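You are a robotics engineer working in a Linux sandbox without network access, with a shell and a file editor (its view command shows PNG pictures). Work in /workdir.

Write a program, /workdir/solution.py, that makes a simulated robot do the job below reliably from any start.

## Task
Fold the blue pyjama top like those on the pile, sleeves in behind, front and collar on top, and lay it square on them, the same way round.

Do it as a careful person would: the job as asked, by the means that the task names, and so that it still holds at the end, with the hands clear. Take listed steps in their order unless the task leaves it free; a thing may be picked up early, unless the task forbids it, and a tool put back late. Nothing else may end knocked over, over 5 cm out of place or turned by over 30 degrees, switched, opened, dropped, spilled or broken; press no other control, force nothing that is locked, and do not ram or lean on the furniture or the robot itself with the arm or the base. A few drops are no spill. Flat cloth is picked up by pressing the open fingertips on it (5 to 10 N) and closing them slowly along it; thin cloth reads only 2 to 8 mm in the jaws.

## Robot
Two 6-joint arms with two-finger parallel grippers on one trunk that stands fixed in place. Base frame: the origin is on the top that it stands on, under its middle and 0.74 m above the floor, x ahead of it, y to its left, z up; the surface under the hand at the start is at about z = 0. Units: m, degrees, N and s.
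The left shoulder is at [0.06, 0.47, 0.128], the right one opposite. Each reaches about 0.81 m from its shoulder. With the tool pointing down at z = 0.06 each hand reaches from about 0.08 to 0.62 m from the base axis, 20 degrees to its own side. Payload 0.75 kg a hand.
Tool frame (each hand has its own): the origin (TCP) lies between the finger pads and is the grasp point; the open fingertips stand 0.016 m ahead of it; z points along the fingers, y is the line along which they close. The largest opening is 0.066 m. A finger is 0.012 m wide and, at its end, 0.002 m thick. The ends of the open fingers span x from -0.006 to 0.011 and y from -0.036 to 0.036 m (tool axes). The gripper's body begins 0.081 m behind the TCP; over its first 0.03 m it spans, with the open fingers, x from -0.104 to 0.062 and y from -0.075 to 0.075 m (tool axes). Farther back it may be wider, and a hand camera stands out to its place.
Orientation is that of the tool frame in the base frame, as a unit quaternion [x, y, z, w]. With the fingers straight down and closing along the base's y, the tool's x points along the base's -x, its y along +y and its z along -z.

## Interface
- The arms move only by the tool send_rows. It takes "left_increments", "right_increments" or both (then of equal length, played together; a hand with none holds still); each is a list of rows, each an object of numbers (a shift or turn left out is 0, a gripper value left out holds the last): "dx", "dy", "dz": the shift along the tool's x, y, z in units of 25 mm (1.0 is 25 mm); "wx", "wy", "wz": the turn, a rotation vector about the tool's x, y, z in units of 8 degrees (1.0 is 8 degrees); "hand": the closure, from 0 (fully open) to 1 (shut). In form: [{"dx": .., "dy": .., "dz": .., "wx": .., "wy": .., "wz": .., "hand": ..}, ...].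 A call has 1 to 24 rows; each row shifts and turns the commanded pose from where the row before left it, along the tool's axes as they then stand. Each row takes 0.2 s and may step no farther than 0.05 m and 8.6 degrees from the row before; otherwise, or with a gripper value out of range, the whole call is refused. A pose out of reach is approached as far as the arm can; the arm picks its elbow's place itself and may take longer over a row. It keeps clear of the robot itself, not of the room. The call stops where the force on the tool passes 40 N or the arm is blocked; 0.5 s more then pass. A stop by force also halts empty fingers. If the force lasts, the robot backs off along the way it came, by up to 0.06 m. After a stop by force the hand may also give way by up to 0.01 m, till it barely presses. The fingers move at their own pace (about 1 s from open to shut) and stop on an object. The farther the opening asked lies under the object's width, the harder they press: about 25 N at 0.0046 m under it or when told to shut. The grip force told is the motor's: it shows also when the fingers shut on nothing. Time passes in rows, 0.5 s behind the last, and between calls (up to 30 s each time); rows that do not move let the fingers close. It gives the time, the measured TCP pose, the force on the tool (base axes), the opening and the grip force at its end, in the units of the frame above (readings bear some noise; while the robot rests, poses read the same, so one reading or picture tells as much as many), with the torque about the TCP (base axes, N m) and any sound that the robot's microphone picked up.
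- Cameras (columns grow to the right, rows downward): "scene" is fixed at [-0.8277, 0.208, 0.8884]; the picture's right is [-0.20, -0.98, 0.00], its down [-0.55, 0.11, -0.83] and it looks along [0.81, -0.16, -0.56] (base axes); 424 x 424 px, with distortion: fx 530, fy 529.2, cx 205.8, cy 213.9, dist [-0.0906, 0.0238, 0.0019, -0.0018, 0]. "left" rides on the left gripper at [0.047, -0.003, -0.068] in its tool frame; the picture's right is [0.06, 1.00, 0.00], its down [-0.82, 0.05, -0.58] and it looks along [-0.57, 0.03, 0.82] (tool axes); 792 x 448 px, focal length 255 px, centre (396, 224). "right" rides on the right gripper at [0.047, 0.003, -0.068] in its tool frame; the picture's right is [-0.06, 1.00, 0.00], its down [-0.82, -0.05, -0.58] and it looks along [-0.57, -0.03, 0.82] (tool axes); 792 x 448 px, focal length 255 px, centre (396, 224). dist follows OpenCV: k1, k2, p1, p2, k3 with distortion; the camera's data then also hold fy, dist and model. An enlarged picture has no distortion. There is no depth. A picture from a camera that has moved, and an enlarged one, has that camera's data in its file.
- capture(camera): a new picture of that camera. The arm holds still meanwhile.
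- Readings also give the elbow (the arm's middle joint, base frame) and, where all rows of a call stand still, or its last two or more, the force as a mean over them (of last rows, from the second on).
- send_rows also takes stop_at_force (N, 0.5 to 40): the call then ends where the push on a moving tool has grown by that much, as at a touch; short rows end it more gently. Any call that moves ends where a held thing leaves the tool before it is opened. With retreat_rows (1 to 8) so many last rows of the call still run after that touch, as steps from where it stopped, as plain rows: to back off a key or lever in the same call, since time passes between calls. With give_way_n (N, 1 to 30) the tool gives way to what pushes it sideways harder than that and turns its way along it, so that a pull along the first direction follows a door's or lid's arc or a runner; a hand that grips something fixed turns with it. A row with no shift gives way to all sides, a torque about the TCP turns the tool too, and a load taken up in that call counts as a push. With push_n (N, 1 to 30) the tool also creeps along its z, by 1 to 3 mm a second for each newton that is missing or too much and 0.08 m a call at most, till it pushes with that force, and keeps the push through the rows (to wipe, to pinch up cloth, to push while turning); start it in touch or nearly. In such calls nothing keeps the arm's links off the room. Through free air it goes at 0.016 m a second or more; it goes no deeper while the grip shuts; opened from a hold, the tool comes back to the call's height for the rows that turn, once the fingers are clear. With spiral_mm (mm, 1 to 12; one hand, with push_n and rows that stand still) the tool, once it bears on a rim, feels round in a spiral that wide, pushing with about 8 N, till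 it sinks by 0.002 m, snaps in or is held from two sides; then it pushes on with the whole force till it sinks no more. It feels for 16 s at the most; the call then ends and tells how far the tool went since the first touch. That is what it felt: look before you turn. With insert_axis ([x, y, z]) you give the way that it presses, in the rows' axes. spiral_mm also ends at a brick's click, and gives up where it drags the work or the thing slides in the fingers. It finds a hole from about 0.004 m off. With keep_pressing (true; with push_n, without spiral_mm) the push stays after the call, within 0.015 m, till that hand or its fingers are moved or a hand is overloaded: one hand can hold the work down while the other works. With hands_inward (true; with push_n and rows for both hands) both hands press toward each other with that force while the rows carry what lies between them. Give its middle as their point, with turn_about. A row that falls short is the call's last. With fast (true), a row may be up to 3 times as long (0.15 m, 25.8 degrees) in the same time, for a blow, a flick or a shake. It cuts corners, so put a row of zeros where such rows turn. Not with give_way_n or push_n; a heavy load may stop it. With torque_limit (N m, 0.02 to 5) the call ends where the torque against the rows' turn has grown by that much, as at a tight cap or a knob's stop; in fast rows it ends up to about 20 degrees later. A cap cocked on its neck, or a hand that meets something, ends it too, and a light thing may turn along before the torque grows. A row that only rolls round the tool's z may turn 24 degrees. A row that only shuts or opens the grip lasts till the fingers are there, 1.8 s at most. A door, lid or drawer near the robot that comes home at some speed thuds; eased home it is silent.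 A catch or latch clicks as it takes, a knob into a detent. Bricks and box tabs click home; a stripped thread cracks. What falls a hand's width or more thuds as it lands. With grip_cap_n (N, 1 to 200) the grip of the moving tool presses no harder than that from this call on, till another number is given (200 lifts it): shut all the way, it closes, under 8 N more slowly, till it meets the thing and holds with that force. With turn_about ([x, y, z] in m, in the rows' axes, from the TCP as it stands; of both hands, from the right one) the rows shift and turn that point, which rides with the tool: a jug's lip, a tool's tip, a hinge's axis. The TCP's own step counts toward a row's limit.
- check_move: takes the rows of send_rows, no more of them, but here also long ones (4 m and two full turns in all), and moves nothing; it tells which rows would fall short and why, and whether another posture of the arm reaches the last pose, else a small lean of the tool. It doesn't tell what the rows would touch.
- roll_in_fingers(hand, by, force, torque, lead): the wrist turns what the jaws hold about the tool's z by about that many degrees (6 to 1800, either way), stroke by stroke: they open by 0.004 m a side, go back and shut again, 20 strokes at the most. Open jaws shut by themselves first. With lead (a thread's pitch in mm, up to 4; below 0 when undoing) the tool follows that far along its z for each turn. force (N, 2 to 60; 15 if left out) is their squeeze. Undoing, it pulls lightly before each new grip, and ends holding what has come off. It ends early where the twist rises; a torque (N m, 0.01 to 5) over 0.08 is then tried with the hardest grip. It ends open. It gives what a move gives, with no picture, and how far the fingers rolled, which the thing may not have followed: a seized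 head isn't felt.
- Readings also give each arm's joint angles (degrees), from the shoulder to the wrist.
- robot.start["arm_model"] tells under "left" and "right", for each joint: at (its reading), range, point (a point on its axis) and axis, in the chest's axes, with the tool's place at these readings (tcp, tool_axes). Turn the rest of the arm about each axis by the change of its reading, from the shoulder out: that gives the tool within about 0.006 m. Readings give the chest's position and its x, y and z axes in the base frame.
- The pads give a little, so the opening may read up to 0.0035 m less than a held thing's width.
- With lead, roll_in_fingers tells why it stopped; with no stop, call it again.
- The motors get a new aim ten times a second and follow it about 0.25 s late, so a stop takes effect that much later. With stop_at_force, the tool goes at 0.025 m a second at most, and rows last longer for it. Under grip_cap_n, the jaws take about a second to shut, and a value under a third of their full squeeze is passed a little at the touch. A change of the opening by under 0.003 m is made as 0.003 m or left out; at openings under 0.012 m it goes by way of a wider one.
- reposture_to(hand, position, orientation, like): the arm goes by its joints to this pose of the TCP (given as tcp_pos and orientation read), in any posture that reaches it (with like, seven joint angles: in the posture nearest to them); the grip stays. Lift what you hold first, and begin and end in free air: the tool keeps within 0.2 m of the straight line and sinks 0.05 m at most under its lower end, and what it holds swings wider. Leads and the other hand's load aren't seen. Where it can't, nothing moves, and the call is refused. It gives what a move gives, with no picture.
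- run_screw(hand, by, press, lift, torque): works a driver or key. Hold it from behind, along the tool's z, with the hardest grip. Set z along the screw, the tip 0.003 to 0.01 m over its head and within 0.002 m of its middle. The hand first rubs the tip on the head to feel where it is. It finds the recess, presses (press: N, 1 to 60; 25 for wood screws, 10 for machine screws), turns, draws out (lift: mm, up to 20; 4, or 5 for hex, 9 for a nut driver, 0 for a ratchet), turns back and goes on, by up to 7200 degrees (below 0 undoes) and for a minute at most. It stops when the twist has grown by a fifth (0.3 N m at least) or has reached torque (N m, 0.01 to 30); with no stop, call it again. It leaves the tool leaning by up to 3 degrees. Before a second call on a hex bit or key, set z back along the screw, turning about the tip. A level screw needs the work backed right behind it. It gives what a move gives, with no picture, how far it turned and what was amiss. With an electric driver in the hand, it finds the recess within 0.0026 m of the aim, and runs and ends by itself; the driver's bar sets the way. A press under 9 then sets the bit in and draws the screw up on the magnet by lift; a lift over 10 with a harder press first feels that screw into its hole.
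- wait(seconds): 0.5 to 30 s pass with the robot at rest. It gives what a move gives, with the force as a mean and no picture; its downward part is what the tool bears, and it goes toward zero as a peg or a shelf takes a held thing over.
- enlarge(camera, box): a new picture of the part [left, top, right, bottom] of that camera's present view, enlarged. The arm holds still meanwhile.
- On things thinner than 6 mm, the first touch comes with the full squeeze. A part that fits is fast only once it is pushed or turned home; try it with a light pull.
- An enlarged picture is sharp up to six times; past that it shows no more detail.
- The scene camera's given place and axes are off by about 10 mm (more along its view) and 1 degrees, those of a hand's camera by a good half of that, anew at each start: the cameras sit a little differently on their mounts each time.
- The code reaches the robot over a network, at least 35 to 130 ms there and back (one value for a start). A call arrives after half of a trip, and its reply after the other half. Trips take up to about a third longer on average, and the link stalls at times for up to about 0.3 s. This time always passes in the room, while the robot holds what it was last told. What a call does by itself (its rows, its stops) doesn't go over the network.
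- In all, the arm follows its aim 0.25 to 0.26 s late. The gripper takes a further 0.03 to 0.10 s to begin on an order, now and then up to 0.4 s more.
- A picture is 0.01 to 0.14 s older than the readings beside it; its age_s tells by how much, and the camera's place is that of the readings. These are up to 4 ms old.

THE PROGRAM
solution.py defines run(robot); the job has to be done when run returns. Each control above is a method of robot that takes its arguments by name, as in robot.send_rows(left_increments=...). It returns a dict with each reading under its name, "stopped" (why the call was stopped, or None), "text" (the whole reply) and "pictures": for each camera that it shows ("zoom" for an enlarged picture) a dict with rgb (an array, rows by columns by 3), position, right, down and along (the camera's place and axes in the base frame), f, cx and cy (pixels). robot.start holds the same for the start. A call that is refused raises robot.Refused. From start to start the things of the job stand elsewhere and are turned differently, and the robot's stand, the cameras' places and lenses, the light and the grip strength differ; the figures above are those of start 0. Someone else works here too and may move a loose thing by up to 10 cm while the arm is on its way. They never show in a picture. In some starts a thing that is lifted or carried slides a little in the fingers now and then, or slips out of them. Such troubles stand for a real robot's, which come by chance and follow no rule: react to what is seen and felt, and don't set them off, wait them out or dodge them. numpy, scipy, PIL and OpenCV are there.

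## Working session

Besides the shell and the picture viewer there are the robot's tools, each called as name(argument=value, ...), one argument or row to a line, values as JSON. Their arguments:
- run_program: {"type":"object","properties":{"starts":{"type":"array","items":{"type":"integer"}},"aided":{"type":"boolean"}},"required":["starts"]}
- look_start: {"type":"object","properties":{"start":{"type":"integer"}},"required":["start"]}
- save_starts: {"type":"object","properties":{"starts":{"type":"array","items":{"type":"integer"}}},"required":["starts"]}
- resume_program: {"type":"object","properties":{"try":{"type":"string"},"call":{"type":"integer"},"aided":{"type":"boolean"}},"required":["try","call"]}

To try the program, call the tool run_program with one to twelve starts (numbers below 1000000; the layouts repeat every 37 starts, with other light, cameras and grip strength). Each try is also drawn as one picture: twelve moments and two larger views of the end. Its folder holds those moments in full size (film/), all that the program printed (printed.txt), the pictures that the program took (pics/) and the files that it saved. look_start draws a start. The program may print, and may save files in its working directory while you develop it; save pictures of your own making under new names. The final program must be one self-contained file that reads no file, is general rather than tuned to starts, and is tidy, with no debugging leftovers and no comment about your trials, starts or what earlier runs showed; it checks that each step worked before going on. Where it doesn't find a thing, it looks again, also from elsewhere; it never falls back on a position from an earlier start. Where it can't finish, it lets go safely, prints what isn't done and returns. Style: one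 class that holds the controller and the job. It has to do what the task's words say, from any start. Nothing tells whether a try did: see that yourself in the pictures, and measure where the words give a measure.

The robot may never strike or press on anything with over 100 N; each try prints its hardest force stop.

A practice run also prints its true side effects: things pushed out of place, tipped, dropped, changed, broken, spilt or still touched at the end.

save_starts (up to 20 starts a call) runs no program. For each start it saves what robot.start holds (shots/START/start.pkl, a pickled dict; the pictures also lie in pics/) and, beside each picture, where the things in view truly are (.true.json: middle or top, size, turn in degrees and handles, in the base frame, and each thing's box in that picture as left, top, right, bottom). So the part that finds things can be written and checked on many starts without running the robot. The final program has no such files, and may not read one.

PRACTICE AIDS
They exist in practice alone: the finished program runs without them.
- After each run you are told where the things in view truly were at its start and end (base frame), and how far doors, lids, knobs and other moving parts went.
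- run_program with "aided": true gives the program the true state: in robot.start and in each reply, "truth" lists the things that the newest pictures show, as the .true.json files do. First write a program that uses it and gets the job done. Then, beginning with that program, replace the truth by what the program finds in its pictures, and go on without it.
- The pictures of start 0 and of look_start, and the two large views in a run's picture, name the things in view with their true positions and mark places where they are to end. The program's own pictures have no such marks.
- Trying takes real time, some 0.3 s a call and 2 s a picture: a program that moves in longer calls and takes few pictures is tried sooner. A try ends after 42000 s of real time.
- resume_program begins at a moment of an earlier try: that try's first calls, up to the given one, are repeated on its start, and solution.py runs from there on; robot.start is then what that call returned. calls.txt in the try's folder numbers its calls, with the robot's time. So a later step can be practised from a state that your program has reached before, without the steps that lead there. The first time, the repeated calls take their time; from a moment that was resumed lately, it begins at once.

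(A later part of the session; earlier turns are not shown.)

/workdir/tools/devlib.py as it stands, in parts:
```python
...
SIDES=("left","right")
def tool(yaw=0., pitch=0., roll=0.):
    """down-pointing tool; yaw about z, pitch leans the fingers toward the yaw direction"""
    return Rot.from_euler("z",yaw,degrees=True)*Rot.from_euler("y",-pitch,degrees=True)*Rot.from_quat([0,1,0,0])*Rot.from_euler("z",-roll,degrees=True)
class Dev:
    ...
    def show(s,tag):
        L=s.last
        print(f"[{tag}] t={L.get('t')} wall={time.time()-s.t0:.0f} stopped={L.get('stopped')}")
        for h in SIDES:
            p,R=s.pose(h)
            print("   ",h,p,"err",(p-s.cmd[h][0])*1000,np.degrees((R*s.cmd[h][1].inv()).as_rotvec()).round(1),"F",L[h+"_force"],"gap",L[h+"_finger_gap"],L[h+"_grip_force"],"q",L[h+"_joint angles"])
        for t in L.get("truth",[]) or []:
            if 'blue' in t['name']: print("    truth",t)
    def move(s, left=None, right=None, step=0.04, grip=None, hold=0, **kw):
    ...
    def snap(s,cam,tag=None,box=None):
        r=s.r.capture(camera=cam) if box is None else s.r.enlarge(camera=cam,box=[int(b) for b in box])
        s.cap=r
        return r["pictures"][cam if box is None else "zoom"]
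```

View /workdir/runs/004_start0/film.png

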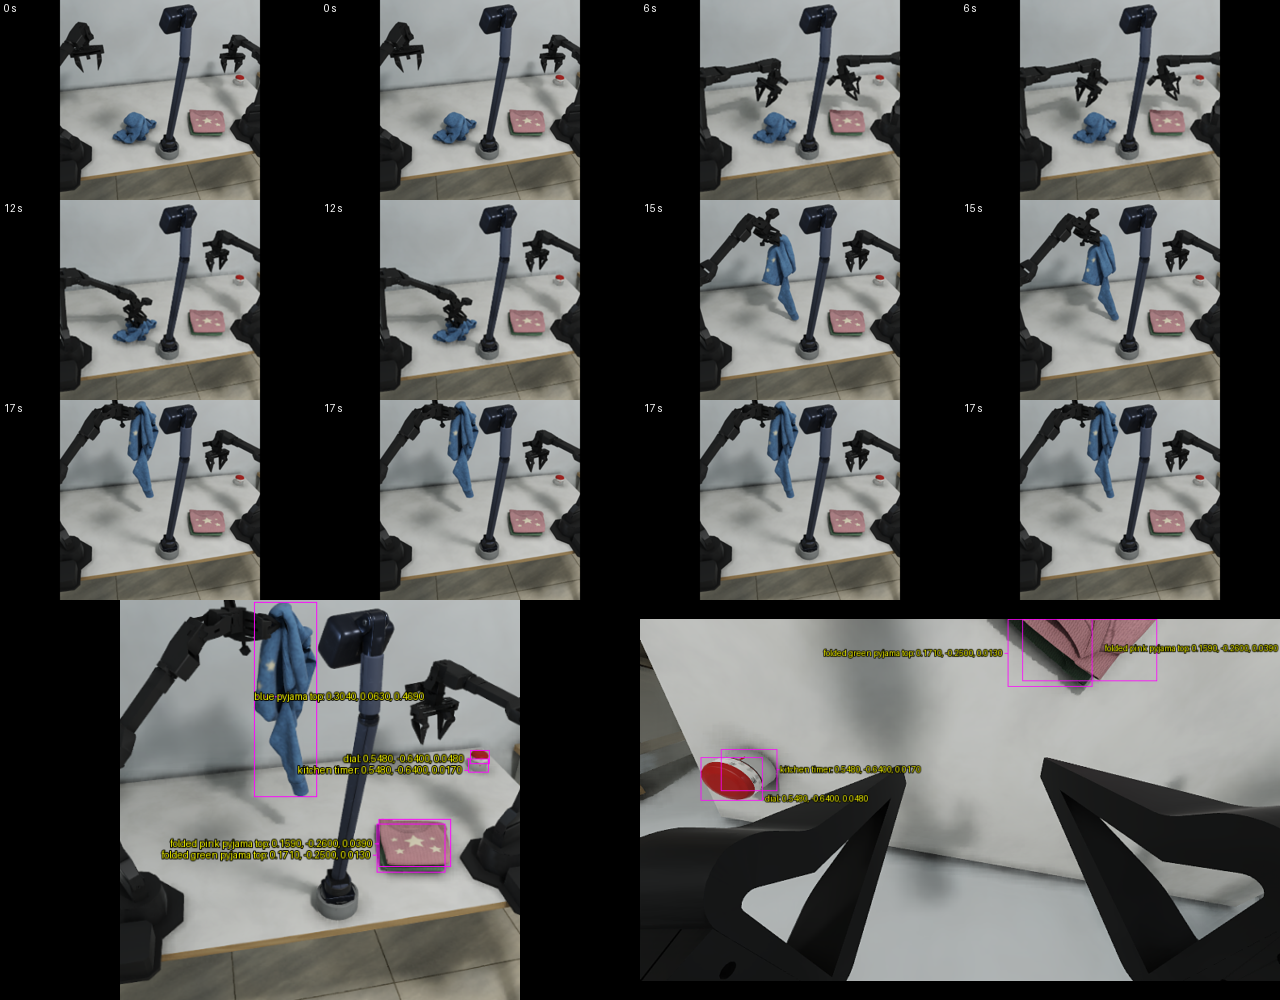

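View /workdir/runs/004_start0/pics/007_left.png

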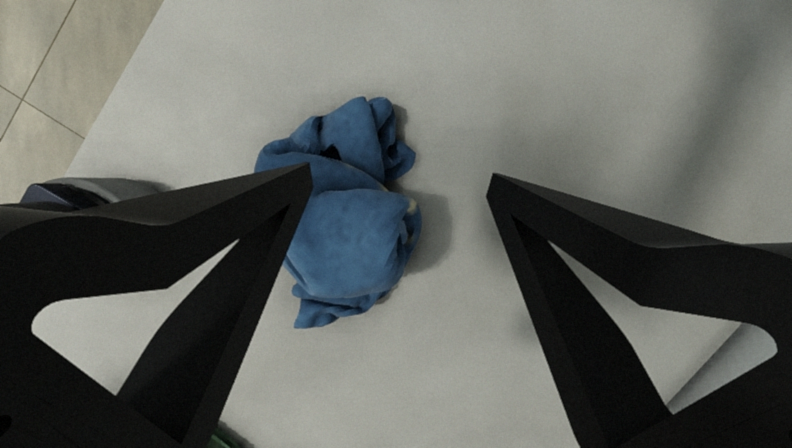

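View /workdir/runs/004_start0/pics/008_right.png

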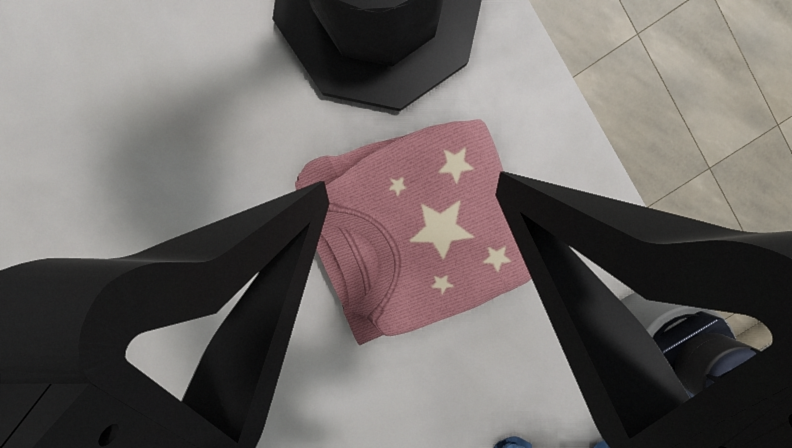

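View /workdir/runs/004_start0/pics/009_zoom.png

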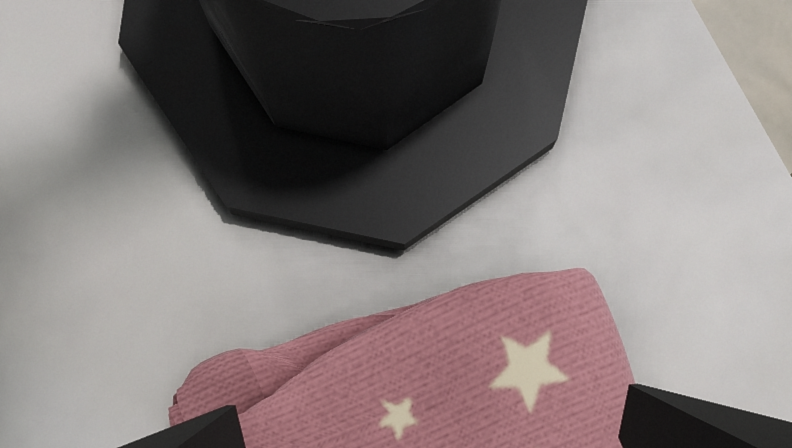

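View /workdir/runs/004_start0/pics/010_zoom.png

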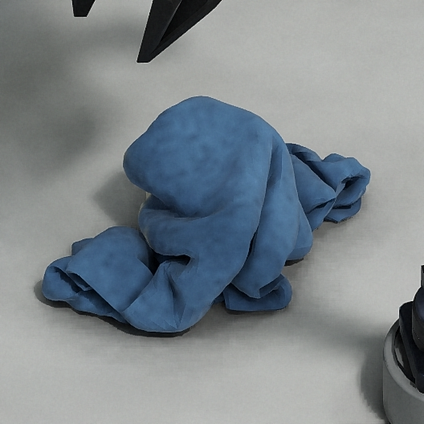

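```bash
cd /workdir && cat > tools/kin.py <<'EOF'
SH={"left":np.array([0.06,0.47,0.128]),"right":np.array([0.06,-0.47,0.128])}
QLO=np.array([-175,-104,2,-175,-105,-175.]); QHI=np.array([175,70,178,175,126,175.])
def _rx(a): c,s=np.cos(a),np.sin(a); return np.array([[1,0,0],[0,c,-s],[0,s,c]])
def _ry(a): c,s=np.cos(a),np.sin(a); return np.array([[c,0,s],[0,1,0],[-s,0,c]])
def _rz(a): c,s=np.cos(a),np.sin(a); return np.array([[c,-s,0],[s,c,0],[0,0,1]])
TOOLM=np.array([[0,0,1],[0,1,0],[-1,0,0.]])
def fk(h,q,full=False):
    q=np.radians(q); sg=-1 if h=="left" else 1
    R1=_rz(sg*q[0]); R2=R1@_ry(q[1]); e=SH[h]+R2@[0.06,0,0.3]
    R3=R2@_ry(q[2]-np.pi/2); w=e+R3@[0.3,0,0]
    R4=R3@_rx(sg*q[3]); R5=R4@_ry(q[4]); R6=R5@_rx(sg*q[5]); p=w+R6@[0.2,0,0]
    if full: return p,R6@TOOLM,[SH[h],SH[h],e,w,w,w],[sg*R1[:,2],R2[:,1],R3[:,1],sg*R4[:,0],R5[:,1],sg*R6[:,0]]
    return p,R6@TOOLM
def ik(h,p,R):
    R=R.as_matrix() if hasattr(R,"as_matrix") else R
    sg=-1 if h=="left" else 1
    w=np.asarray(p)-0.2*R[:,2]-SH[h]; a=np.arctan2(w[1],w[0]); r=np.hypot(w[0],w[1]); d=np.hypot(r,w[2]); L=np.hypot(.06,.3)
    if d>0.603 or d<0.1: return None
    el=np.arctan2(w[2],r)+np.arccos((L*L+d*d-.09)/(2*L*d))
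    q2=np.pi/2-el-np.arctan2(.06,.3)
    fp=-np.arctan2(w[2]-L*np.sin(el),r-L*np.cos(el)); q3=fp-q2+np.pi/2
    M=(_rz(a)@_ry(fp)).T@R@TOOLM.T
    q5=np.arccos(np.clip(M[0,0],-1,1)); q4=np.arctan2(M[1,0],-M[2,0]); q6=np.arctan2(M[0,1],M[0,2])
    q=np.degrees([sg*a,q2,q3,sg*q4,q5,sg*q6])
    return q if (q>QLO+2).all() and (q<QHI-2).all() else None
EOF
cat tools/devlib.py tools/kin.py > tools/dl.py
python3 -c "
import sys; sys.path.insert(0,'tools')
from dl import *
for h,q in (('left',[62.2, 3.3, 74.3, 0.8, 122.1, 2.9]),('left',[58.9, -6.0, 55.1, -4.6, 52.8, 3.2]),('right',[61.2, -7.7, 109.4, 0.1, 108.3, 1.9]),('left',[35.3, -16.5,  80.4, 0.0, 116.6, 35.2])):
    p,R=fk(h,q); print(p,Rot.from_matrix(R).as_quat(),ik(h,p,R))
print(tool(-60,-20).as_quat())
"
cat > tools/e2.py <<'EOF'
def run(robot):
    d=Dev(robot); rng=np.random.default_rng(1)
    T={t["name"]:t for t in robot.start["truth"]}
    pile=np.array(T["folded pink pyjama top"]["centre"]); heap=np.array(T["blue pyjama top"]["centre"])
    log=[]
    def rec(h,tag):
        p=d.snap(h); log.append(dict(h=h,tag=tag,read={k:v for k,v in d.last.items() if k not in("pictures","text")},pic=p))
    home={h:(np.array([0.36,0.47*sg,0.3]),tool(0,0)) for h,sg in (("left",1),("right",-1))}
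    d.move(**home)
    for h in SIDES:
        sg=1 if h=="left" else -1
        n=0
        for it in range(20000):
            if n>=22: break
            p=np.array([rng.uniform(.17,.48),sg*rng.uniform(-.15,.5),rng.uniform(.17,.4)])
            az=np.degrees(np.arctan2(*(p-SH[h])[1::-1]))
            R=tool(az+rng.uniform(-40,40),rng.uniform(-35,45),rng.uniform(-120,120))
            q=ik(h,p,R)
            if q is None or abs(q[5])>150 or abs(q[3])>60 or q[4]<20: continue
            if (p-0.2*R.as_matrix()[:,2])[0]<0.15: continue
            c=p+R.apply([.047,0,-.068]); v=R.inv().apply(pile-c)
            z=v@[-.57,0,.82]; u=396+255*v[1]/z; w=224+255*(v@[-.82,0,-.57])/z
            if z<0.1 or not((100<u<690 and 40<w<135) or (360<u<430 and 40<w<380)): continue
            p0,R0=d.cmd[h]; sl=Slerp([0,1],Rot.concatenate([R0,R]))
            qs=[ik(h,p0+(p-p0)*k,sl(k)) for k in np.linspace(0,1,12)]
            if any(x is None for x in qs) or np.abs(np.diff(qs,axis=0)).max()>35: continue
            d.move(**{h:(p,R)},step=0.048); rec(h,"pile"); n+=1
        d.move(**{h:(d.cmd[h][0]*[1,1,0]+[0,0,.3],tool(-sg*45,0))})
        d.move(**{h:home[h]})
    pickle.dump(dict(log=log,truth=T),open("cal.pkl","wb"))
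    d.show("end")
EOF
cat tools/dl.py tools/e2.py > solution.py
```

```text
[0.1991 0.2011 0.3002] [ 0.4897  0.8549  0.0866 -0.1477] [ 62.2   3.3  74.3   0.8 122.1   2.9]
[0.3036 0.0909 0.5882] [ 0.3614  0.6867 -0.2903  0.56  ] [58.9 -6.  55.1 -4.6 52.8  3.2]
[ 0.1623 -0.2832  0.1993] [-0.4779  0.8394 -0.1347 -0.221 ] [ 61.2  -7.7 109.4   0.1 108.3   1.9]
[0.2559 0.3313 0.3647] [ 0.0009  1.      0.0025 -0.0036] [ 35.3 -16.5  80.4  -0.  116.6  35.2]
[ 0.4924  0.8529  0.0868 -0.1504]
```

run_program(
  starts=[0,1,2,3,4,29],
  aided=true,
)

```text
start 0: the program ran to its end; ended at 133 s after 93 calls; force stops 0; side effects: none; picture: runs/005_start0/film.png
truly, at the start (base frame, m): blue pyjama top middle [0.176, 0.142, 0.028], its own corners (two of the hem, then the upper outer ends) [[0.2, 0.235, 0.004], [0.214, 0.025, 0.002], [0.168, 0.127, 0.001], [0.153, 0.139, 0.001]], the middle of its top edge [0.245, 0.11, 0.002], 16% lying open; dial middle [0.548, -0.64, 0.048], turned to 0.0 degrees (shut 0.0, open 355.0); kitchen timer middle [0.548, -0.64, 0.017], turned -105.0 degrees; folded pink pyjama top middle [0.159, -0.26, 0.039], turned -100.0 degrees; folded green pyjama top middle [0.171, -0.25, 0.013], turned -103.0 degrees
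truly, at the end (base frame, m): blue pyjama top middle [0.176, 0.142, 0.028], its own corners (two of the hem, then the upper outer ends) [[0.2, 0.235, 0.004], [0.214, 0.025, 0.002], [0.168, 0.127, 0.001], [0.153, 0.139, 0.001]], the middle of its top edge [0.245, 0.11, 0.002], 16% lying open; dial middle [0.548, -0.64, 0.048], turned to 0.0 degrees (shut 0.0, open 355.0); kitchen timer middle [0.548, -0.64, 0.017], turned -105.0 degrees; folded pink pyjama top middle [0.159, -0.26, 0.039], turned -100.0 degrees; folded green pyjama top middle [0.171, -0.25, 0.013], turned -103.0 degrees
truly, parts that move: dial turns from 0 (shut) to 355 (open) degrees: 0 at the start, 0 to 0 on the way, 0 at the end
[end] t=132.6 wall=93 stopped=None
    left [0.3595 0.4684 0.2989] err [-0.5 -1.6 -1.1] [-0.7  0.6  0. ] F [0.9, -0.3, 0.5] gap 0.0659 0.2 q [-0.2, -9.6, 0.0, 87.1, 0.7, 103.1, 0.0]
    right [ 0.3549 -0.4691  0.3006] err [-5.1  0.9  0.6] [-0.  -0.1  0.7] F [-5.4, 0.3, -3.4] gap 0.0659 0.0 q [0.1, -10.8, 0.0, 88.1, 0.0, 102.7, -0.7]
    truth {'name': 'blue pyjama top', 'centre': [0.176, 0.142, 0.028], 'corners': [[0.087, 0.156, 0.032], [0.201, 0.021, 0.035], [0.262, 0.106, 0.01], [0.149, 0.261, 0.011]], 'top_z': 0.102, 'own_corners': [[0.2, 0.235, 0.004], [0.214, 0.025, 0.002], [0.168, 0.127, 0.001], [0.153, 0.139, 0.001]], 'lies_open': 0.16, 'neck': [0.245, 0.11, 0.002]}

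start 1: the program ran to its end; ended at 123 s after 93 calls; force stops 0; side effects: none; picture: runs/005_start1/film.png
truly, at the start (base frame, m): blue pyjama top middle [0.333, -0.177, 0.028], its own corners (two of the hem, then the upper outer ends) [[0.315, -0.271, 0.004], [0.288, -0.063, 0.002], [0.341, -0.161, 0.001], [0.356, -0.173, 0.001]], the middle of its top edge [0.262, -0.15, 0.002], 16% lying open; folded pink pyjama top middle [0.292, 0.268, 0.039], turned 69.0 degrees; folded green pyjama top middle [0.278, 0.261, 0.013], turned 66.0 degrees
truly, at the end (base frame, m): blue pyjama top middle [0.333, -0.177, 0.028], its own corners (two of the hem, then the upper outer ends) [[0.315, -0.271, 0.004], [0.288, -0.063, 0.002], [0.341, -0.161, 0.001], [0.356, -0.173, 0.001]], the middle of its top edge [0.262, -0.15, 0.002], 16% lying open; folded pink pyjama top middle [0.292, 0.268, 0.039], turned 69.0 degrees; folded green pyjama top middle [0.278, 0.261, 0.013], turned 66.0 degrees
truly, parts that move: dial turns from 0 (shut) to 355 (open) degrees: 0 at the start, 0 to 0 on the way, 0 at the end
[end] t=123.3 wall=90 stopped=None
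    left [0.3612 0.466  0.3026] err [ 1.2 -4.   2.6] [-0.1  0.3 -0.2] F [0.2, 1.0, 1.2] gap 0.0659 0.0 q [0.7, -9.3, 0.0, 86.1, 0.1, 103.6, 0.5]
    right [ 0.3616 -0.4687  0.296 ] err [ 1.6  1.3 -4. ] [-0.2  1.   0.2] F [0.6, 0.0, -1.6] gap 0.0659 0.1 q [0.4, -9.0, 0.0, 87.0, -0.2, 103.0, 0.1]
    truth {'name': 'blue pyjama top', 'centre': [0.333, -0.177, 0.028], 'corners': [[0.423, -0.185, 0.032], [0.301, -0.058, 0.036], [0.244, -0.146, 0.01], [0.367, -0.295, 0.011]], 'top_z': 0.102, 'own_corners': [[0.315, -0.271, 0.004], [0.288, -0.063, 0.002], [0.341, -0.161, 0.001], [0.356, -0.173, 0.001]], 'lies_open': 0.16, 'neck': [0.262, -0.15, 0.002]}

start 2: the program ran to its end; ended at 125 s after 93 calls; force stops 0; side effects: none; picture: runs/005_start2/film.png
truly, at the start (base frame, m): blue pyjama top middle [0.185, -0.129, 0.028], its own corners (two of the hem, then the upper outer ends) [[0.204, -0.223, 0.004], [0.101, -0.04, 0.002], [0.187, -0.112, 0.001], [0.205, -0.117, 0.001]], the middle of its top edge [0.109, -0.13, 0.002], 15% lying open; folded pink pyjama top middle [0.228, 0.276, 0.039], turned 74.0 degrees; folded green pyjama top middle [0.215, 0.268, 0.013], turned 71.0 degrees
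truly, at the end (base frame, m): blue pyjama top middle [0.185, -0.129, 0.028], its own corners (two of the hem, then the upper outer ends) [[0.204, -0.223, 0.004], [0.101, -0.04, 0.002], [0.187, -0.112, 0.001], [0.205, -0.117, 0.001]], the middle of its top edge [0.109, -0.13, 0.002], 15% lying open; folded pink pyjama top middle [0.228, 0.276, 0.039], turned 74.0 degrees; folded green pyjama top middle [0.215, 0.268, 0.013], turned 71.0 degrees
[end] t=124.8 wall=90 stopped=None
    left [0.3583 0.4699 0.3015] err [-1.7 -0.1  1.5] [-0.1 -0.2 -0.3] F [0.6, -0.5, 0.5] gap 0.066 0.1 q [-0.1, -10.2, 0.0, 87.2, 0.1, 102.8, -0.5]
    right [ 0.1303 -0.4541  0.1752] err [-229.7   15.9 -124.8] [  2.8  -0.5 -25.6] F [3.0, -0.5, 3.3] gap 0.066 0.2 q [5.6, -59.8, 0.0, 141.3, 2.5, 97.3, 31.7]
    truth {'name': 'blue pyjama top', 'centre': [0.185, -0.129, 0.028], 'corners': [[0.272, -0.104, 0.032], [0.111, -0.031, 0.035], [0.092, -0.134, 0.01], [0.261, -0.226, 0.011]], 'top_z': 0.102, 'own_corners': [[0.204, -0.223, 0.004], [0.101, -0.04, 0.002], [0.187, -0.112, 0.001], [0.205, -0.117, 0.001]], 'lies_open': 0.15, 'neck': [0.109, -0.13, 0.002]}

start 3: the program ran to its end; ended at 122 s after 93 calls; force stops 0; side effects: none; picture: runs/005_start3/film.png
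truly, at the start (base frame, m): blue pyjama top middle [0.177, 0.206, 0.028], its own corners (two of the hem, then the upper outer ends) [[0.148, 0.297, 0.004], [0.272, 0.127, 0.002], [0.178, 0.188, 0.001], [0.159, 0.191, 0.001]], the middle of its top edge [0.253, 0.215, 0.002], 15% lying open; dial middle [0.548, -0.54, 0.048], turned to 0.0 degrees (shut 0.0, open 355.0); kitchen timer middle [0.548, -0.54, 0.017], turned -105.0 degrees; folded pink pyjama top middle [0.23, -0.298, 0.039], turned -103.0 degrees; folded green pyjama top middle [0.242, -0.288, 0.013], turned -105.0 degrees
truly, at the end (base frame, m): blue pyjama top middle [0.177, 0.206, 0.028], its own corners (two of the hem, then the upper outer ends) [[0.148, 0.297, 0.004], [0.272, 0.127, 0.002], [0.178, 0.188, 0.001], [0.159, 0.191, 0.001]], the middle of its top edge [0.253, 0.215, 0.002], 15% lying open; dial middle [0.548, -0.54, 0.048], turned to 0.0 degrees (shut 0.0, open 355.0); folded pink pyjama top middle [0.23, -0.298, 0.039], turned -103.0 degrees; kitchen timer middle [0.548, -0.54, 0.017], turned -105.0 degrees; folded green pyjama top middle [0.242, -0.288, 0.013], turned -105.0 degrees
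truly, parts that move: dial turns from 0 (shut) to 355 (open) degrees: 0 at the start, 0 to 0 on the way, 0 at the end
[end] t=122.3 wall=87 stopped=None
    left [0.3605 0.4714 0.3   ] err [0.5 1.4 0. ] [-0.3 -0.  -0.2] F [-0.4, 0.5, -0.1] gap 0.0661 0.2 q [-0.4, -9.7, 0.0, 87.0, 0.3, 102.8, -0.6]
    right [ 0.3572 -0.4661  0.2998] err [-2.8  3.9 -0.2] [0.  0.  0.1] F [-5.2, -0.3, -4.0] gap 0.0661 0.1 q [0.8, -10.4, 0.0, 87.8, 0.0, 102.6, 0.7]
    truth {'name': 'blue pyjama top', 'centre': [0.177, 0.206, 0.028], 'corners': [[0.094, 0.169, 0.032], [0.263, 0.117, 0.035], [0.27, 0.221, 0.01], [0.091, 0.292, 0.011]], 'top_z': 0.102, 'own_corners': [[0.148, 0.297, 0.004], [0.272, 0.127, 0.002], [0.178, 0.188, 0.001], [0.159, 0.191, 0.001]], 'lies_open': 0.15, 'neck': [0.253, 0.215, 0.002]}

start 4: the program ran to its end; ended at 114 s after 93 calls; force stops 0; side effects: none; picture: runs/005_start4/film.png
truly, at the start (base frame, m): blue pyjama top middle [0.194, -0.155, 0.028], its own corners (two of the hem, then the upper outer ends) [[0.165, -0.246, 0.004], [0.163, -0.036, 0.002], [0.203, -0.14, 0.001], [0.217, -0.154, 0.001]], the middle of its top edge [0.127, -0.119, 0.002], 15% lying open; folded pink pyjama top middle [0.132, 0.214, 0.039], turned 82.0 degrees; folded green pyjama top middle [0.122, 0.203, 0.013], turned 80.0 degrees
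truly, at the end (base frame, m): blue pyjama top middle [0.194, -0.155, 0.028], its own corners (two of the hem, then the upper outer ends) [[0.165, -0.246, 0.004], [0.163, -0.036, 0.002], [0.203, -0.14, 0.001], [0.217, -0.154, 0.001]], the middle of its top edge [0.127, -0.119, 0.002], 15% lying open; folded pink pyjama top middle [0.132, 0.214, 0.039], turned 82.0 degrees
[end] t=114.1 wall=84 stopped=None
    left [0.3625 0.4711 0.3024] err [2.5 1.1 2.4] [ 0.1  0.6 -0.1] F [1.4, 0.4, 1.4] gap 0.066 0.0 q [-0.1, -8.9, 0.0, 85.7, -0.1, 103.8, -0.3]
    right [ 0.3544 -0.4701  0.295 ] err [-5.6 -0.1 -5. ] [0.3 0.7 0.3] F [-5.7, -0.4, -4.6] gap 0.066 0.1 q [-0.3, -10.6, 0.0, 89.0, 0.4, 102.4, -0.5]
    truth {'name': 'blue pyjama top', 'centre': [0.194, -0.155, 0.028], 'corners': [[0.282, -0.174, 0.032], [0.176, -0.033, 0.035], [0.11, -0.114, 0.01], [0.214, -0.276, 0.011]], 'top_z': 0.102, 'own_corners': [[0.165, -0.246, 0.004], [0.163, -0.036, 0.002], [0.203, -0.14, 0.001], [0.217, -0.154, 0.001]], 'lies_open': 0.15, 'neck': [0.127, -0.119, 0.002]}

start 29: the program ran to its end; ended at 125 s after 93 calls; force stops 0; side effects: none; picture: runs/005_start29/film.png
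truly, at the start (base frame, m): blue pyjama top middle [0.238, -0.116, 0.028], its own corners (two of the hem, then the upper outer ends) [[0.236, -0.212, 0.004], [0.174, -0.012, 0.002], [0.243, -0.1, 0.001], [0.26, -0.108, 0.001]], the middle of its top edge [0.164, -0.101, 0.002], 16% lying open; folded pink pyjama top middle [0.276, 0.182, 0.039], turned 84.0 degrees; folded green pyjama top middle [0.266, 0.17, 0.013], turned 82.0 degrees
truly, at the end (base frame, m): blue pyjama top middle [0.238, -0.116, 0.028], its own corners (two of the hem, then the upper outer ends) [[0.236, -0.212, 0.004], [0.174, -0.012, 0.002], [0.243, -0.1, 0.001], [0.26, -0.108, 0.001]], the middle of its top edge [0.164, -0.101, 0.002], 16% lying open; folded pink pyjama top middle [0.276, 0.182, 0.039], turned 84.0 degrees; folded green pyjama top middle [0.266, 0.17, 0.013], turned 82.0 degrees
[end] t=125.0 wall=88 stopped=None
    left [0.3615 0.4694 0.303 ] err [ 1.5 -0.6  3. ] [ 0.3 -0.5  0.1] F [0.1, -0.8, -0.4] gap 0.066 0.0 q [0.3, -9.7, 0.0, 86.4, -0.3, 102.9, 0.3]
    right [ 0.4438 -0.1092  0.3098] err [ 83.8 360.8   9.8] [ -1.2 -16.2  68.3] F [2.4, 2.5, 2.7] gap 0.066 0.1 q [44.7, 37.8, 0.0, 16.8, -4.1, 110.5, -26.0]
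    truth {'name': 'blue pyjama top', 'centre': [0.238, -0.116, 0.028], 'corners': [[0.328, -0.109, 0.032], [0.186, -0.004, 0.035], [0.146, -0.101, 0.01], [0.292, -0.226, 0.011]], 'top_z': 0.102, 'own_corners': [[0.236, -0.212, 0.004], [0.174, -0.012, 0.002], [0.243, -0.1, 0.001], [0.26, -0.108, 0.001]], 'lies_open': 0.16, 'neck': [0.164, -0.101, 0.002]}
```

```bash
cd /workdir; ls runs; tail -n 4 runs/*/printed.txt | cut -c1-200 | tail -40
```

```text
002_start1
004_start0
005_start0
005_start1
005_start2
005_start29
005_start3
005_start4
[x] t=16.8 wall=108 stopped=None
    left [0.3029 0.0916 0.5883] err [  2.9  -8.4 -11.7] [ 1.6  0.8 -0.2] F [4.3, -5.2, 8.3] gap 0.0084 24.5 q [58.9, -6.0, 0.0, 55.1, -4.6, 52.8, 3.2]
    right [ 0.3493 -0.3495  0.2523] err [-0.7  0.5  2.3] [-0.4 -0.4  0.4] F [-3.7, -0.8, -2.1] gap 0.0659 0.1 q [23.0, -8.8, 0.0, 95.3, -0.5, 93.4, 2.5]
    truth {'name': 'blue pyjama top', 'centre': [0.302, 0.064, 0.468], 'corners': [[0.236, 0.032, 0.466], [0.335, -0.016, 0.488], [0.364, 0.057, 0.336], [0.29, 0.137, 0.428]], 'top_z': 0.644, 'own_cor

==> runs/005_start0/printed.txt <==
[end] t=132.6 wall=93 stopped=None
    left [0.3595 0.4684 0.2989] err [-0.5 -1.6 -1.1] [-0.7  0.6  0. ] F [0.9, -0.3, 0.5] gap 0.0659 0.2 q [-0.2, -9.6, 0.0, 87.1, 0.7, 103.1, 0.0]
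    right [ 0.3549 -0.4691  0.3006] err [-5.1  0.9  0.6] [-0.  -0.1  0.7] F [-5.4, 0.3, -3.4] gap 0.0659 0.0 q [0.1, -10.8, 0.0, 88.1, 0.0, 102.7, -0.7]
    truth {'name': 'blue pyjama top', 'centre': [0.176, 0.142, 0.028], 'corners': [[0.087, 0.156, 0.032], [0.201, 0.021, 0.035], [0.262, 0.106, 0.01], [0.149, 0.261, 0.011]], 'top_z': 0.102, 'own_corn

==> runs/005_start1/printed.txt <==
[end] t=123.3 wall=90 stopped=None
    left [0.3612 0.466  0.3026] err [ 1.2 -4.   2.6] [-0.1  0.3 -0.2] F [0.2, 1.0, 1.2] gap 0.0659 0.0 q [0.7, -9.3, 0.0, 86.1, 0.1, 103.6, 0.5]
    right [ 0.3616 -0.4687  0.296 ] err [ 1.6  1.3 -4. ] [-0.2  1.   0.2] F [0.6, 0.0, -1.6] gap 0.0659 0.1 q [0.4, -9.0, 0.0, 87.0, -0.2, 103.0, 0.1]
    truth {'name': 'blue pyjama top', 'centre': [0.333, -0.177, 0.028], 'corners': [[0.423, -0.185, 0.032], [0.301, -0.058, 0.036], [0.244, -0.146, 0.01], [0.367, -0.295, 0.011]], 'top_z': 0.102, 'own

==> runs/005_start2/printed.txt <==
[end] t=124.8 wall=90 stopped=None
    left [0.3583 0.4699 0.3015] err [-1.7 -0.1  1.5] [-0.1 -0.2 -0.3] F [0.6, -0.5, 0.5] gap 0.066 0.1 q [-0.1, -10.2, 0.0, 87.2, 0.1, 102.8, -0.5]
    right [ 0.1303 -0.4541  0.1752] err [-229.7   15.9 -124.8] [  2.8  -0.5 -25.6] F [3.0, -0.5, 3.3] gap 0.066 0.2 q [5.6, -59.8, 0.0, 141.3, 2.5, 97.3, 31.7]
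    truth {'name': 'blue pyjama top', 'centre': [0.185, -0.129, 0.028], 'corners': [[0.272, -0.104, 0.032], [0.111, -0.031, 0.035], [0.092, -0.134, 0.01], [0.261, -0.226, 0.011]], 'top_z': 0.102, 'own

==> runs/005_start29/printed.txt <==
[end] t=125.0 wall=88 stopped=None
    left [0.3615 0.4694 0.303 ] err [ 1.5 -0.6  3. ] [ 0.3 -0.5  0.1] F [0.1, -0.8, -0.4] gap 0.066 0.0 q [0.3, -9.7, 0.0, 86.4, -0.3, 102.9, 0.3]
    right [ 0.4438 -0.1092  0.3098] err [ 83.8 360.8   9.8] [ -1.2 -16.2  68.3] F [2.4, 2.5, 2.7] gap 0.066 0.1 q [44.7, 37.8, 0.0, 16.8, -4.1, 110.5, -26.0]
    truth {'name': 'blue pyjama top', 'centre': [0.238, -0.116, 0.028], 'corners': [[0.328, -0.109, 0.032], [0.186, -0.004, 0.035], [0.146, -0.101, 0.01], [0.292, -0.226, 0.011]], 'top_z': 0.102, 'own

==> runs/005_start3/printed.txt <==
[end] t=122.3 wall=87 stopped=None
    left [0.3605 0.4714 0.3   ] err [0.5 1.4 0. ] [-0.3 -0.  -0.2] F [-0.4, 0.5, -0.1] gap 0.0661 0.2 q [-0.4, -9.7, 0.0, 87.0, 0.3, 102.8, -0.6]
    right [ 0.3572 -0.4661  0.2998] err [-2.8  3.9 -0.2] [0.  0.  0.1] F [-5.2, -0.3, -4.0] gap 0.0661 0.1 q [0.8, -10.4, 0.0, 87.8, 0.0, 102.6, 0.7]
    truth {'name': 'blue pyjama top', 'centre': [0.177, 0.206, 0.028], 'corners': [[0.094, 0.169, 0.032], [0.263, 0.117, 0.035], [0.27, 0.221, 0.01], [0.091, 0.292, 0.011]], 'top_z': 0.102, 'own_corne

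==> runs/005_start4/printed.txt <==
[end] t=114.1 wall=84 stopped=None
    left [0.3625 0.4711 0.3024] err [2.5 1.1 2.4] [ 0.1  0.6 -0.1] F [1.4, 0.4, 1.4] gap 0.066 0.0 q [-0.1, -8.9, 0.0, 85.7, -0.1, 103.8, -0.3]
    right [ 0.3544 -0.4701  0.295 ] err [-5.6 -0.1 -5. ] [0.3 0.7 0.3] F [-5.7, -0.4, -4.6] gap 0.066 0.1 q [-0.3, -10.6, 0.0, 89.0, 0.4, 102.4, -0.5]
    truth {'name': 'blue pyjama top', 'centre': [0.194, -0.155, 0.028], 'corners': [[0.282, -0.174, 0.032], [0.176, -0.033, 0.035], [0.11, -0.114, 0.01], [0.214, -0.276, 0.011]], 'top_z': 0.102, 'own_
```

```bash
cd /workdir && cat > tools/cal.py <<'EOF'
import sys; sys.path.insert(0,'tools')
from dl import *
from scipy.optimize import least_squares
import itertools
def stars(rgb):
    f=cv2.GaussianBlur(rgb.astype(np.float32),(0,0),0.8); r,g,b=f[...,0],f[...,1],f[...,2]
    pink=((r-g)>0.16*r+3)&(b>g-0.08*r)&(r>25)&((r-g)<0.6*r)
    pink=cv2.morphologyEx(pink.astype(np.uint8),cv2.MORPH_OPEN,np.ones((2,2)))
    cs,hi=cv2.findContours(pink,cv2.RETR_CCOMP,cv2.CHAIN_APPROX_NONE)
    out=[]
    if not cs: return out
    big=max(range(len(cs)),key=lambda i:cv2.contourArea(cs[i]))
    for i,c in enumerate(cs):
        if hi[0][i][3]==big and cv2.contourArea(c)>3:
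            m=np.zeros(pink.shape,np.uint8); cv2.drawContours(m,[c],-1,1,-1)
            ring=cv2.dilate(m,np.ones((5,5)))>0
            bg=np.median(g[ring&(m==0)]); w=np.clip(g-bg,0,None)*(cv2.dilate(m,np.ones((3,3)))>0)
            if w.max()<0.15*bg: continue
            yy,xx=np.nonzero(w); ww=w[yy,xx]
            out.append(((xx@ww)/ww.sum(),(yy@ww)/ww.sum(),ww.sum()))
    return out
if __name__=="__main__":
  for s in (0,1,2,3,4,29):
    D=pickle.load(open(f'runs/005_start{s}/cal.pkl','rb'))
    print(s,[len(stars(e['pic']['rgb'])) for e in D['log']])
    if s in(2,29):
        for e in D['log'][22:]:
            r=e['read']; print(r['right_tcp_pos'],r['right_joint angles'],r['stopped'], [k for k in r if 'short' in k or 'reach' in k])
EOF
python3 tools/cal.py; cat runs/005_start2/calls.txt | tail -50 | tr '\n' ';'
```

```text
0 [5, 5, 5, 3, 5, 5, 5, 2, 5, 1, 5, 5, 4, 1, 4, 5, 2, 5, 4, 5, 5, 5, 3, 3, 5, 5, 3, 4, 3, 5, 5, 5, 5, 3, 5, 5, 5, 1, 5, 5, 5, 2, 5, 5]
1 [5, 5, 5, 5, 5, 4, 5, 5, 4, 5, 5, 5, 3, 4, 4, 3, 5, 5, 5, 4, 3, 4, 5, 3, 3, 1, 2, 5, 2, 2, 1, 3, 4, 2, 2, 3, 2, 3, 2, 4, 4, 3, 0, 4]
2 [5, 5, 5, 5, 5, 4, 5, 5, 5, 4, 3, 4, 5, 5, 5, 5, 5, 5, 5, 3, 5, 3, 5, 3, 2, 3, 5, 2, 3, 2, 2, 4, 3, 5, 3, 3, 2, 5, 5, 3, 5, 4, 4, 4]
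[0.2774, 0.0229, 0.3229] [74.5, 14.2, 0.0, 62.8, -24.6, 68.5, 18.4] None []
[0.2861, -0.0312, 0.2246] [58.1, 17.0, 0.0, 69.7, 11.8, 79.5, -34.2] None []
[0.1853, -0.2773, 0.3177] [51.9, -33.6, 0.0, 105.0, 5.8, 90.6, -37.5] None []
[0.2836, -0.138, 0.2358] [49.6, -10.7, 0.0, 106.2, 15.7, 55.9, 7.2] None []
[0.258, 0.1168, 0.2217] [72.9, 32.9, 0.0, 49.2, -5.2, 64.8, -91.9] None []
[0.2124, -0.2981, 0.2366] [45.0, -30.6, 0.0, 117.4, 4.0, 84.2, -37.8] None []
[0.2489, -0.0766, 0.2338] [65.1, 19.6, 0.0, 62.3, -1.6, 103.1, -33.6] None []
[0.1931, -0.2171, 0.2485] [64.9, -17.4, 0.0, 104.5, -3.9, 87.6, -21.5] None []
[0.2308, -0.2766, 0.361] [38.3, -29.9, 0.0, 96.0, 13.3, 90.4, 30.2] None []
[0.2992, -0.0557, 0.3181] [48.1, 3.5, 0.0, 78.7, 32.1, 68.7, -22.1] None []
[0.2086, -0.1817, 0.2693] [62.7, -7.6, 0.0, 90.8, 0.1, 94.8, -25.2] None []
[0.2959, -0.0389, 0.3192] [59.5, 22.2, 0.0, 42.5, 4.5, 100.3, -40.1] None []
[0.2966, -0.3167, 0.364] [31.6, -7.4, 0.0, 71.6, 2.2, 118.4, -66.7] None []
[0.4144, -0.3706, 0.2521] [14.1, 12.5, 0.0, 70.6, 3.2, 112.4, -85.1] None []
[0.2049, -0.0822, 0.1843] [64.0, -10.7, 0.0, 120.1, 21.8, 32.3, -41.1] None []
[0.3091, -0.0632, 0.2808] [54.7, 12.1, 0.0, 66.5, 9.1, 83.5, -138.3] None []
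[0.2724, 0.0207, 0.2712] [60.9, 12.2, 0.0, 73.9, 17.7, 59.9, -141.0] None []
[0.2876, -0.3019, 0.3758] [26.5, -20.5, 0.0, 84.7, 14.4, 98.2, 15.5] None []
[0.3547, -0.0258, 0.3927] [50.3, 16.3, 0.0, 45.8, 16.9, 78.3, -49.0] None []
[0.3365, 0.0129, 0.2032] [69.1, 22.3, 0.0, 71.3, -29.1, 62.8, -45.9] None []
[0.2852, -0.0669, 0.3242] [69.0, 10.8, 0.0, 61.3, -19.3, 90.3, 21.8] None []
[0.2725, 0.036, 0.1794] [67.2, 43.8, 0.0, 31.6, -0.1, 102.3, 52.5] None []
3 [1, 0, 2, 2, 2, 0, 1, 2, 1, 1, 3, 1, 2, 2, 3, 2, 0, 2, 2, 4, 3, 0, 3, 5, 4, 5, 5, 5, 3, 5, 5, 5, 4, 4, 5, 4, 5, 4, 3, 5, 5, 5, 5, 5]
4 [5, 5, 5, 5, 4, 4, 5, 5, 4, 3, 5, 4, 5, 5, 4, 4, 4, 2, 5, 5, 4, 4, 0, 0, 1, 0, 2, 0, 2, 0, 1, 0, 4, 2, 2, 0, 0, 2, 4, 0, 2, 0, 1, 2]
29 [5, 5, 4, 5, 5, 2, 5, 5, 5, 5, 5, 5, 5, 5, 5, 5, 5, 5, 5, 2, 4, 5, 3, 2, 1, 1, 5, 4, 0, 3, 1, 1, 4, 1, 4, 1, 4, 3, 4, 1, 0, 2, 4, 5]
[0.3305, -0.0055, 0.2219] [55.8, 25.0, 0.0, 58.3, 11.1, 79.8, -44.3] None []
[0.2919, -0.0295, 0.2093] [57.7, 19.2, 0.0, 69.0, 11.5, 79.7, -34.8] None []
[0.1827, -0.2784, 0.3258] [52.7, -33.5, 0.0, 103.2, 5.3, 92.4, -36.5] None []
[0.2797, -0.1379, 0.238] [50.2, -11.1, 0.0, 106.2, 15.4, 56.2, 8.2] None []
[0.2606, 0.118, 0.2208] [72.8, 33.9, 0.0, 47.7, -5.4, 65.8, -92.0] None []
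[0.3122, 0.0884, 0.2544] [72.7, 34.1, 0.0, 42.6, -22.9, 72.6, -21.7] None []
[0.2076, -0.2995, 0.2348] [45.6, -31.5, 0.0, 118.3, 4.0, 84.1, -36.9] None []
[0.2486, 0.0816, 0.1757] [70.9, 29.3, 0.0, 61.5, 0.7, 64.2, 86.0] None []
[0.1927, -0.2189, 0.246] [65.1, -17.9, 0.0, 105.5, -4.2, 86.7, -20.6] None []
[0.2289, -0.2755, 0.3637] [39.0, -30.0, 0.0, 95.6, 12.9, 90.5, 30.5] None []
[0.2985, -0.0557, 0.3217] [48.1, 3.3, 0.0, 78.4, 32.2, 68.8, -22.3] None []
[0.1883, -0.2594, 0.3849] [47.1, -23.3, 0.0, 84.1, 14.9, 105.7, -12.6] None []
[0.1943, -0.154, 0.3222] [63.6, -11.8, 0.0, 86.7, 5.8, 88.6, -88.8] None []
[0.2037, -0.1868, 0.2772] [63.6, -9.2, 0.0, 91.0, -0.9, 95.4, -25.3] None []
[0.2645, -0.0151, 0.3078] [70.6, 17.3, 0.0, 54.3, -12.2, 88.6, -37.2] None []
[0.2041, 0.068, 0.1923] [77.6, 37.0, 0.0, 42.3, -7.1, 91.0, 126.0] None []
[0.2948, -0.0365, 0.3171] [59.8, 22.8, 0.0, 41.9, 4.5, 100.6, -39.9] None []
[0.2915, -0.3162, 0.3669] [32.4, -7.7, 0.0, 71.4, 2.0, 119.1, -65.9] None []
[0.4093, -0.3715, 0.2566] [14.3, 11.5, 0.0, 71.0, 2.9, 112.8, -85.0] None []
[0.2084, -0.0851, 0.181] [63.1, -10.7, 0.0, 120.8, 23.4, 32.0, -43.5] None []
[0.3078, -0.0612, 0.2792] [55.1, 12.2, 0.0, 66.5, 8.8, 83.4, -138.0] None []
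[0.2695, 0.0219, 0.2715] [61.4, 12.1, 0.0, 74.0, 17.1, 59.7, -140.6] None []
44 63.9 s send_rows;45 63.9 s capture;46 66.1 s send_rows;47 67.9 s send_rows;48 70.7 s send_rows;49 70.7 s capture;50 72.7 s send_rows;51 72.8 s capture;52 74.7 s send_rows;53 74.8 s capture;54 77.0 s send_rows;55 77.0 s capture;56 81.0 s send_rows;57 81.1 s capture;58 83.9 s send_rows;59 84.0 s capture;60 85.5 s send_rows;61 85.6 s capture;62 87.0 s send_rows;63 87.1 s capture;64 89.6 s send_rows;65 89.7 s capture;66 91.7 s send_rows;67 91.7 s capture;68 93.5 s send_rows;69 93.6 s capture;70 94.9 s send_rows;71 95.0 s capture;72 97.0 s send_rows;73 97.0 s capture;74 98.6 s send_rows;75 98.7 s capture;76 100.9 s send_rows;77 100.9 s capture;78 104.3 s send_rows;79 104.4 s capture;80 105.6 s send_rows;81 105.7 s capture;82 110.8 s send_rows;83 110.9 s capture;84 113.9 s send_rows;85 114.0 s capture;86 115.8 s send_rows;87 115.8 s capture;88 118.7 s send_rows;89 118.8 s capture;90 120.3 s send_rows;91 120.4 s capture;92 121.2 s send_rows;93 124.8 s send_rows;
```

```bash
cd /workdir && cat > tools/cal2.py <<'EOF'
from cal import *
import os
def rays(p,uv):
    uv=np.asarray(uv,float); return np.outer((uv[:,0]-p['cx'])/p['f'],p['right'])+np.outer((uv[:,1]-p['cy'])/p['f'],p['down'])+p['along']
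def onplane(p,uv,z):
    r=rays(p,uv); return p['position']+r*((z-p['position'][2])/r[:,2])[:,None]
data={}
tmpl=None
for s in (0,1,2,3,4,29):
    D=pickle.load(open(f'runs/005_start{s}/cal.pkl','rb')); T=D['truth']['folded pink pyjama top']
    Rz=Rot.from_euler('z',T['yaw'],degrees=True); c=np.array(T['centre']); data[s]=dict(c=c,yaw=T['yaw'],obs=[])
    for e in ([D['log'][31]] if s==0 else [])+D['log']:
        st=np.array(stars(e['pic']['rgb']))
        if len(st)<4 or len(st)>5: continue
        P=Rz.inv().apply(onplane(e['pic'],st[:,:2],0.052)-c)[:,:2]
        if tmpl is None:
            tmpl=P[np.argsort(-st[:,2])]; print(tmpl); continue
        best=None
        for pm in itertools.permutations(range(5),len(st)):
            A=tmpl[list(pm)]; err=np.abs((P-P.mean(0))-(A-A.mean(0))).max()
            if best is None or err<best[0]: best=(err,pm)
        if best[0]>0.015: continue
        h=e['h']; r=e['read']; q=np.array(r[h+'_joint angles'])[[0,1,3,4,5,6]]
        Rt=Rot.from_quat(r[h+'_orientation']).as_matrix(); pt=np.array(r[h+'_tcp_pos'])
        Rc=np.c_[e['pic']['right'],e['pic']['down'],e['pic']['along']]
        data[s]['obs'].append(dict(h=h,q=q,uv=st[:,:2],ids=list(best[1]),Rc=Rc,pc=e['pic']['position'],Rm=Rt.T@Rc,pm=Rt.T@(e['pic']['position']-pt),shift=(P-tmpl[list(best[1])]).mean(0),F=r[h+'_force']))
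    for h in SIDES:
        o=[x for x in data[s]['obs'] if x['h']==h]
        if o: print(s,h,len(o),'shift mm mean',np.mean([x['shift'] for x in o],0)*1000,'sd',np.std([x['shift'] for x in o],0)*1000,np.mean([x['pm'] for x in o],0), Rot.from_matrix([x['Rm'] for x in o]).mean().as_matrix().T.ravel())
pickle.dump((data,tmpl),open('tools/caldata.pkl','wb'))
EOF
cd /workdir && PYTHONPATH=tools python3 tools/cal2.py
```

```text
Traceback (most recent call last):
  File "/workdir/tools/cal2.py", line 1, in <module>
    from cal import *
  File "/workdir/tools/cal.py", line 2, in <module>
    from dl import *
  File "/workdir/tools/dl.py", line 2, in <module>
    import numpy as np, cv2
ModuleNotFoundError: No module named 'cv2'
```

```bash
cd /workdir && echo $PYTHONPATH; python3 tools/cal2.py
```

```text
[[ 0.0085 -0.0054]
 [ 0.0542 -0.0403]
 [-0.0345 -0.0375]
 [-0.0365  0.0197]
 [ 0.0586  0.018 ]]
0 left 15 shift mm mean [-70.4313 -42.1445] sd [13.5272 17.3803] [ 0.0458 -0.0034 -0.0686] [ 0.0592  0.9982 -0.0008 -0.8165  0.048  -0.5753 -0.5742  0.0347  0.818 ]
0 right 15 shift mm mean [-5.8732 -5.3585] sd [13.2951  7.1613] [ 0.0474  0.0027 -0.0685] [-0.0596  0.9982 -0.0002 -0.8171 -0.0489 -0.5745 -0.5735 -0.0341  0.8185]
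1 left 19 shift mm mean [-31.1339 -25.4951] sd [6.2536 9.2986] [ 0.0478 -0.0029 -0.0686] [ 0.0599  0.9982  0.0008 -0.8167  0.0494 -0.575  -0.574   0.0338  0.8181]
1 right 6 shift mm mean [-37.7414 -26.4047] sd [4.6701 4.9913] [ 0.0468  0.0029 -0.0684] [-0.0595  0.9982 -0.0013 -0.8165 -0.0495 -0.5753 -0.5743 -0.0332  0.818 ]
2 left 19 shift mm mean [-16.8947  -2.4291] sd [18.9332 11.5154] [ 0.0468 -0.0025 -0.0686] [ 0.0584  0.9983  0.0001 -0.8167  0.0478 -0.5751 -0.5742  0.0335  0.8181]
2 right 10 shift mm mean [-13.3843 -27.8733] sd [9.9851 8.5303] [ 0.0462  0.0025 -0.0677] [-0.0597  0.9982  0.0006 -0.8171 -0.0485 -0.5744 -0.5733 -0.0348  0.8186]
3 left 1 shift mm mean [-14.0417 -20.6702] sd [0. 0.] [ 0.0487 -0.0036 -0.0691] [ 0.0586  0.9983  0.0006 -0.8174  0.0483 -0.574  -0.5731  0.0332  0.8188]
3 right 19 shift mm mean [-13.1001  -1.7974] sd [7.9526 2.8836] [ 0.0472  0.0032 -0.0685] [-0.061   0.9981  0.0001 -0.8166 -0.0499 -0.575  -0.5739 -0.0351  0.8181]
4 left 20 shift mm mean [-29.0292 -24.9389] sd [9.2367 7.0469] [ 0.0458 -0.0022 -0.0668] [ 0.06    0.9982  0.0005 -0.8164  0.0494 -0.5753 -0.5743  0.0342  0.8179]
4 right 2 shift mm mean [-33.5129 -16.7366] sd [4.32   4.7537] [ 0.0467  0.0032 -0.0683] [-0.0604  0.9982  0.0013 -0.816  -0.0486 -0.576  -0.5749 -0.0358  0.8175]
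29 left 20 shift mm mean [-31.2219 -26.1949] sd [6.3964 7.6289] [ 0.0478 -0.0029 -0.0688] [ 0.0598  0.9982  0.0002 -0.8166  0.049  -0.5752 -0.5742  0.0342  0.818 ]
29 right 8 shift mm mean [-41.8774 -10.6745] sd [9.1654 6.5957] [ 0.0467  0.0029 -0.0684] [-0.059   0.9983 -0.0001 -0.817  -0.0483 -0.5747 -0.5737 -0.0338  0.8184]
```

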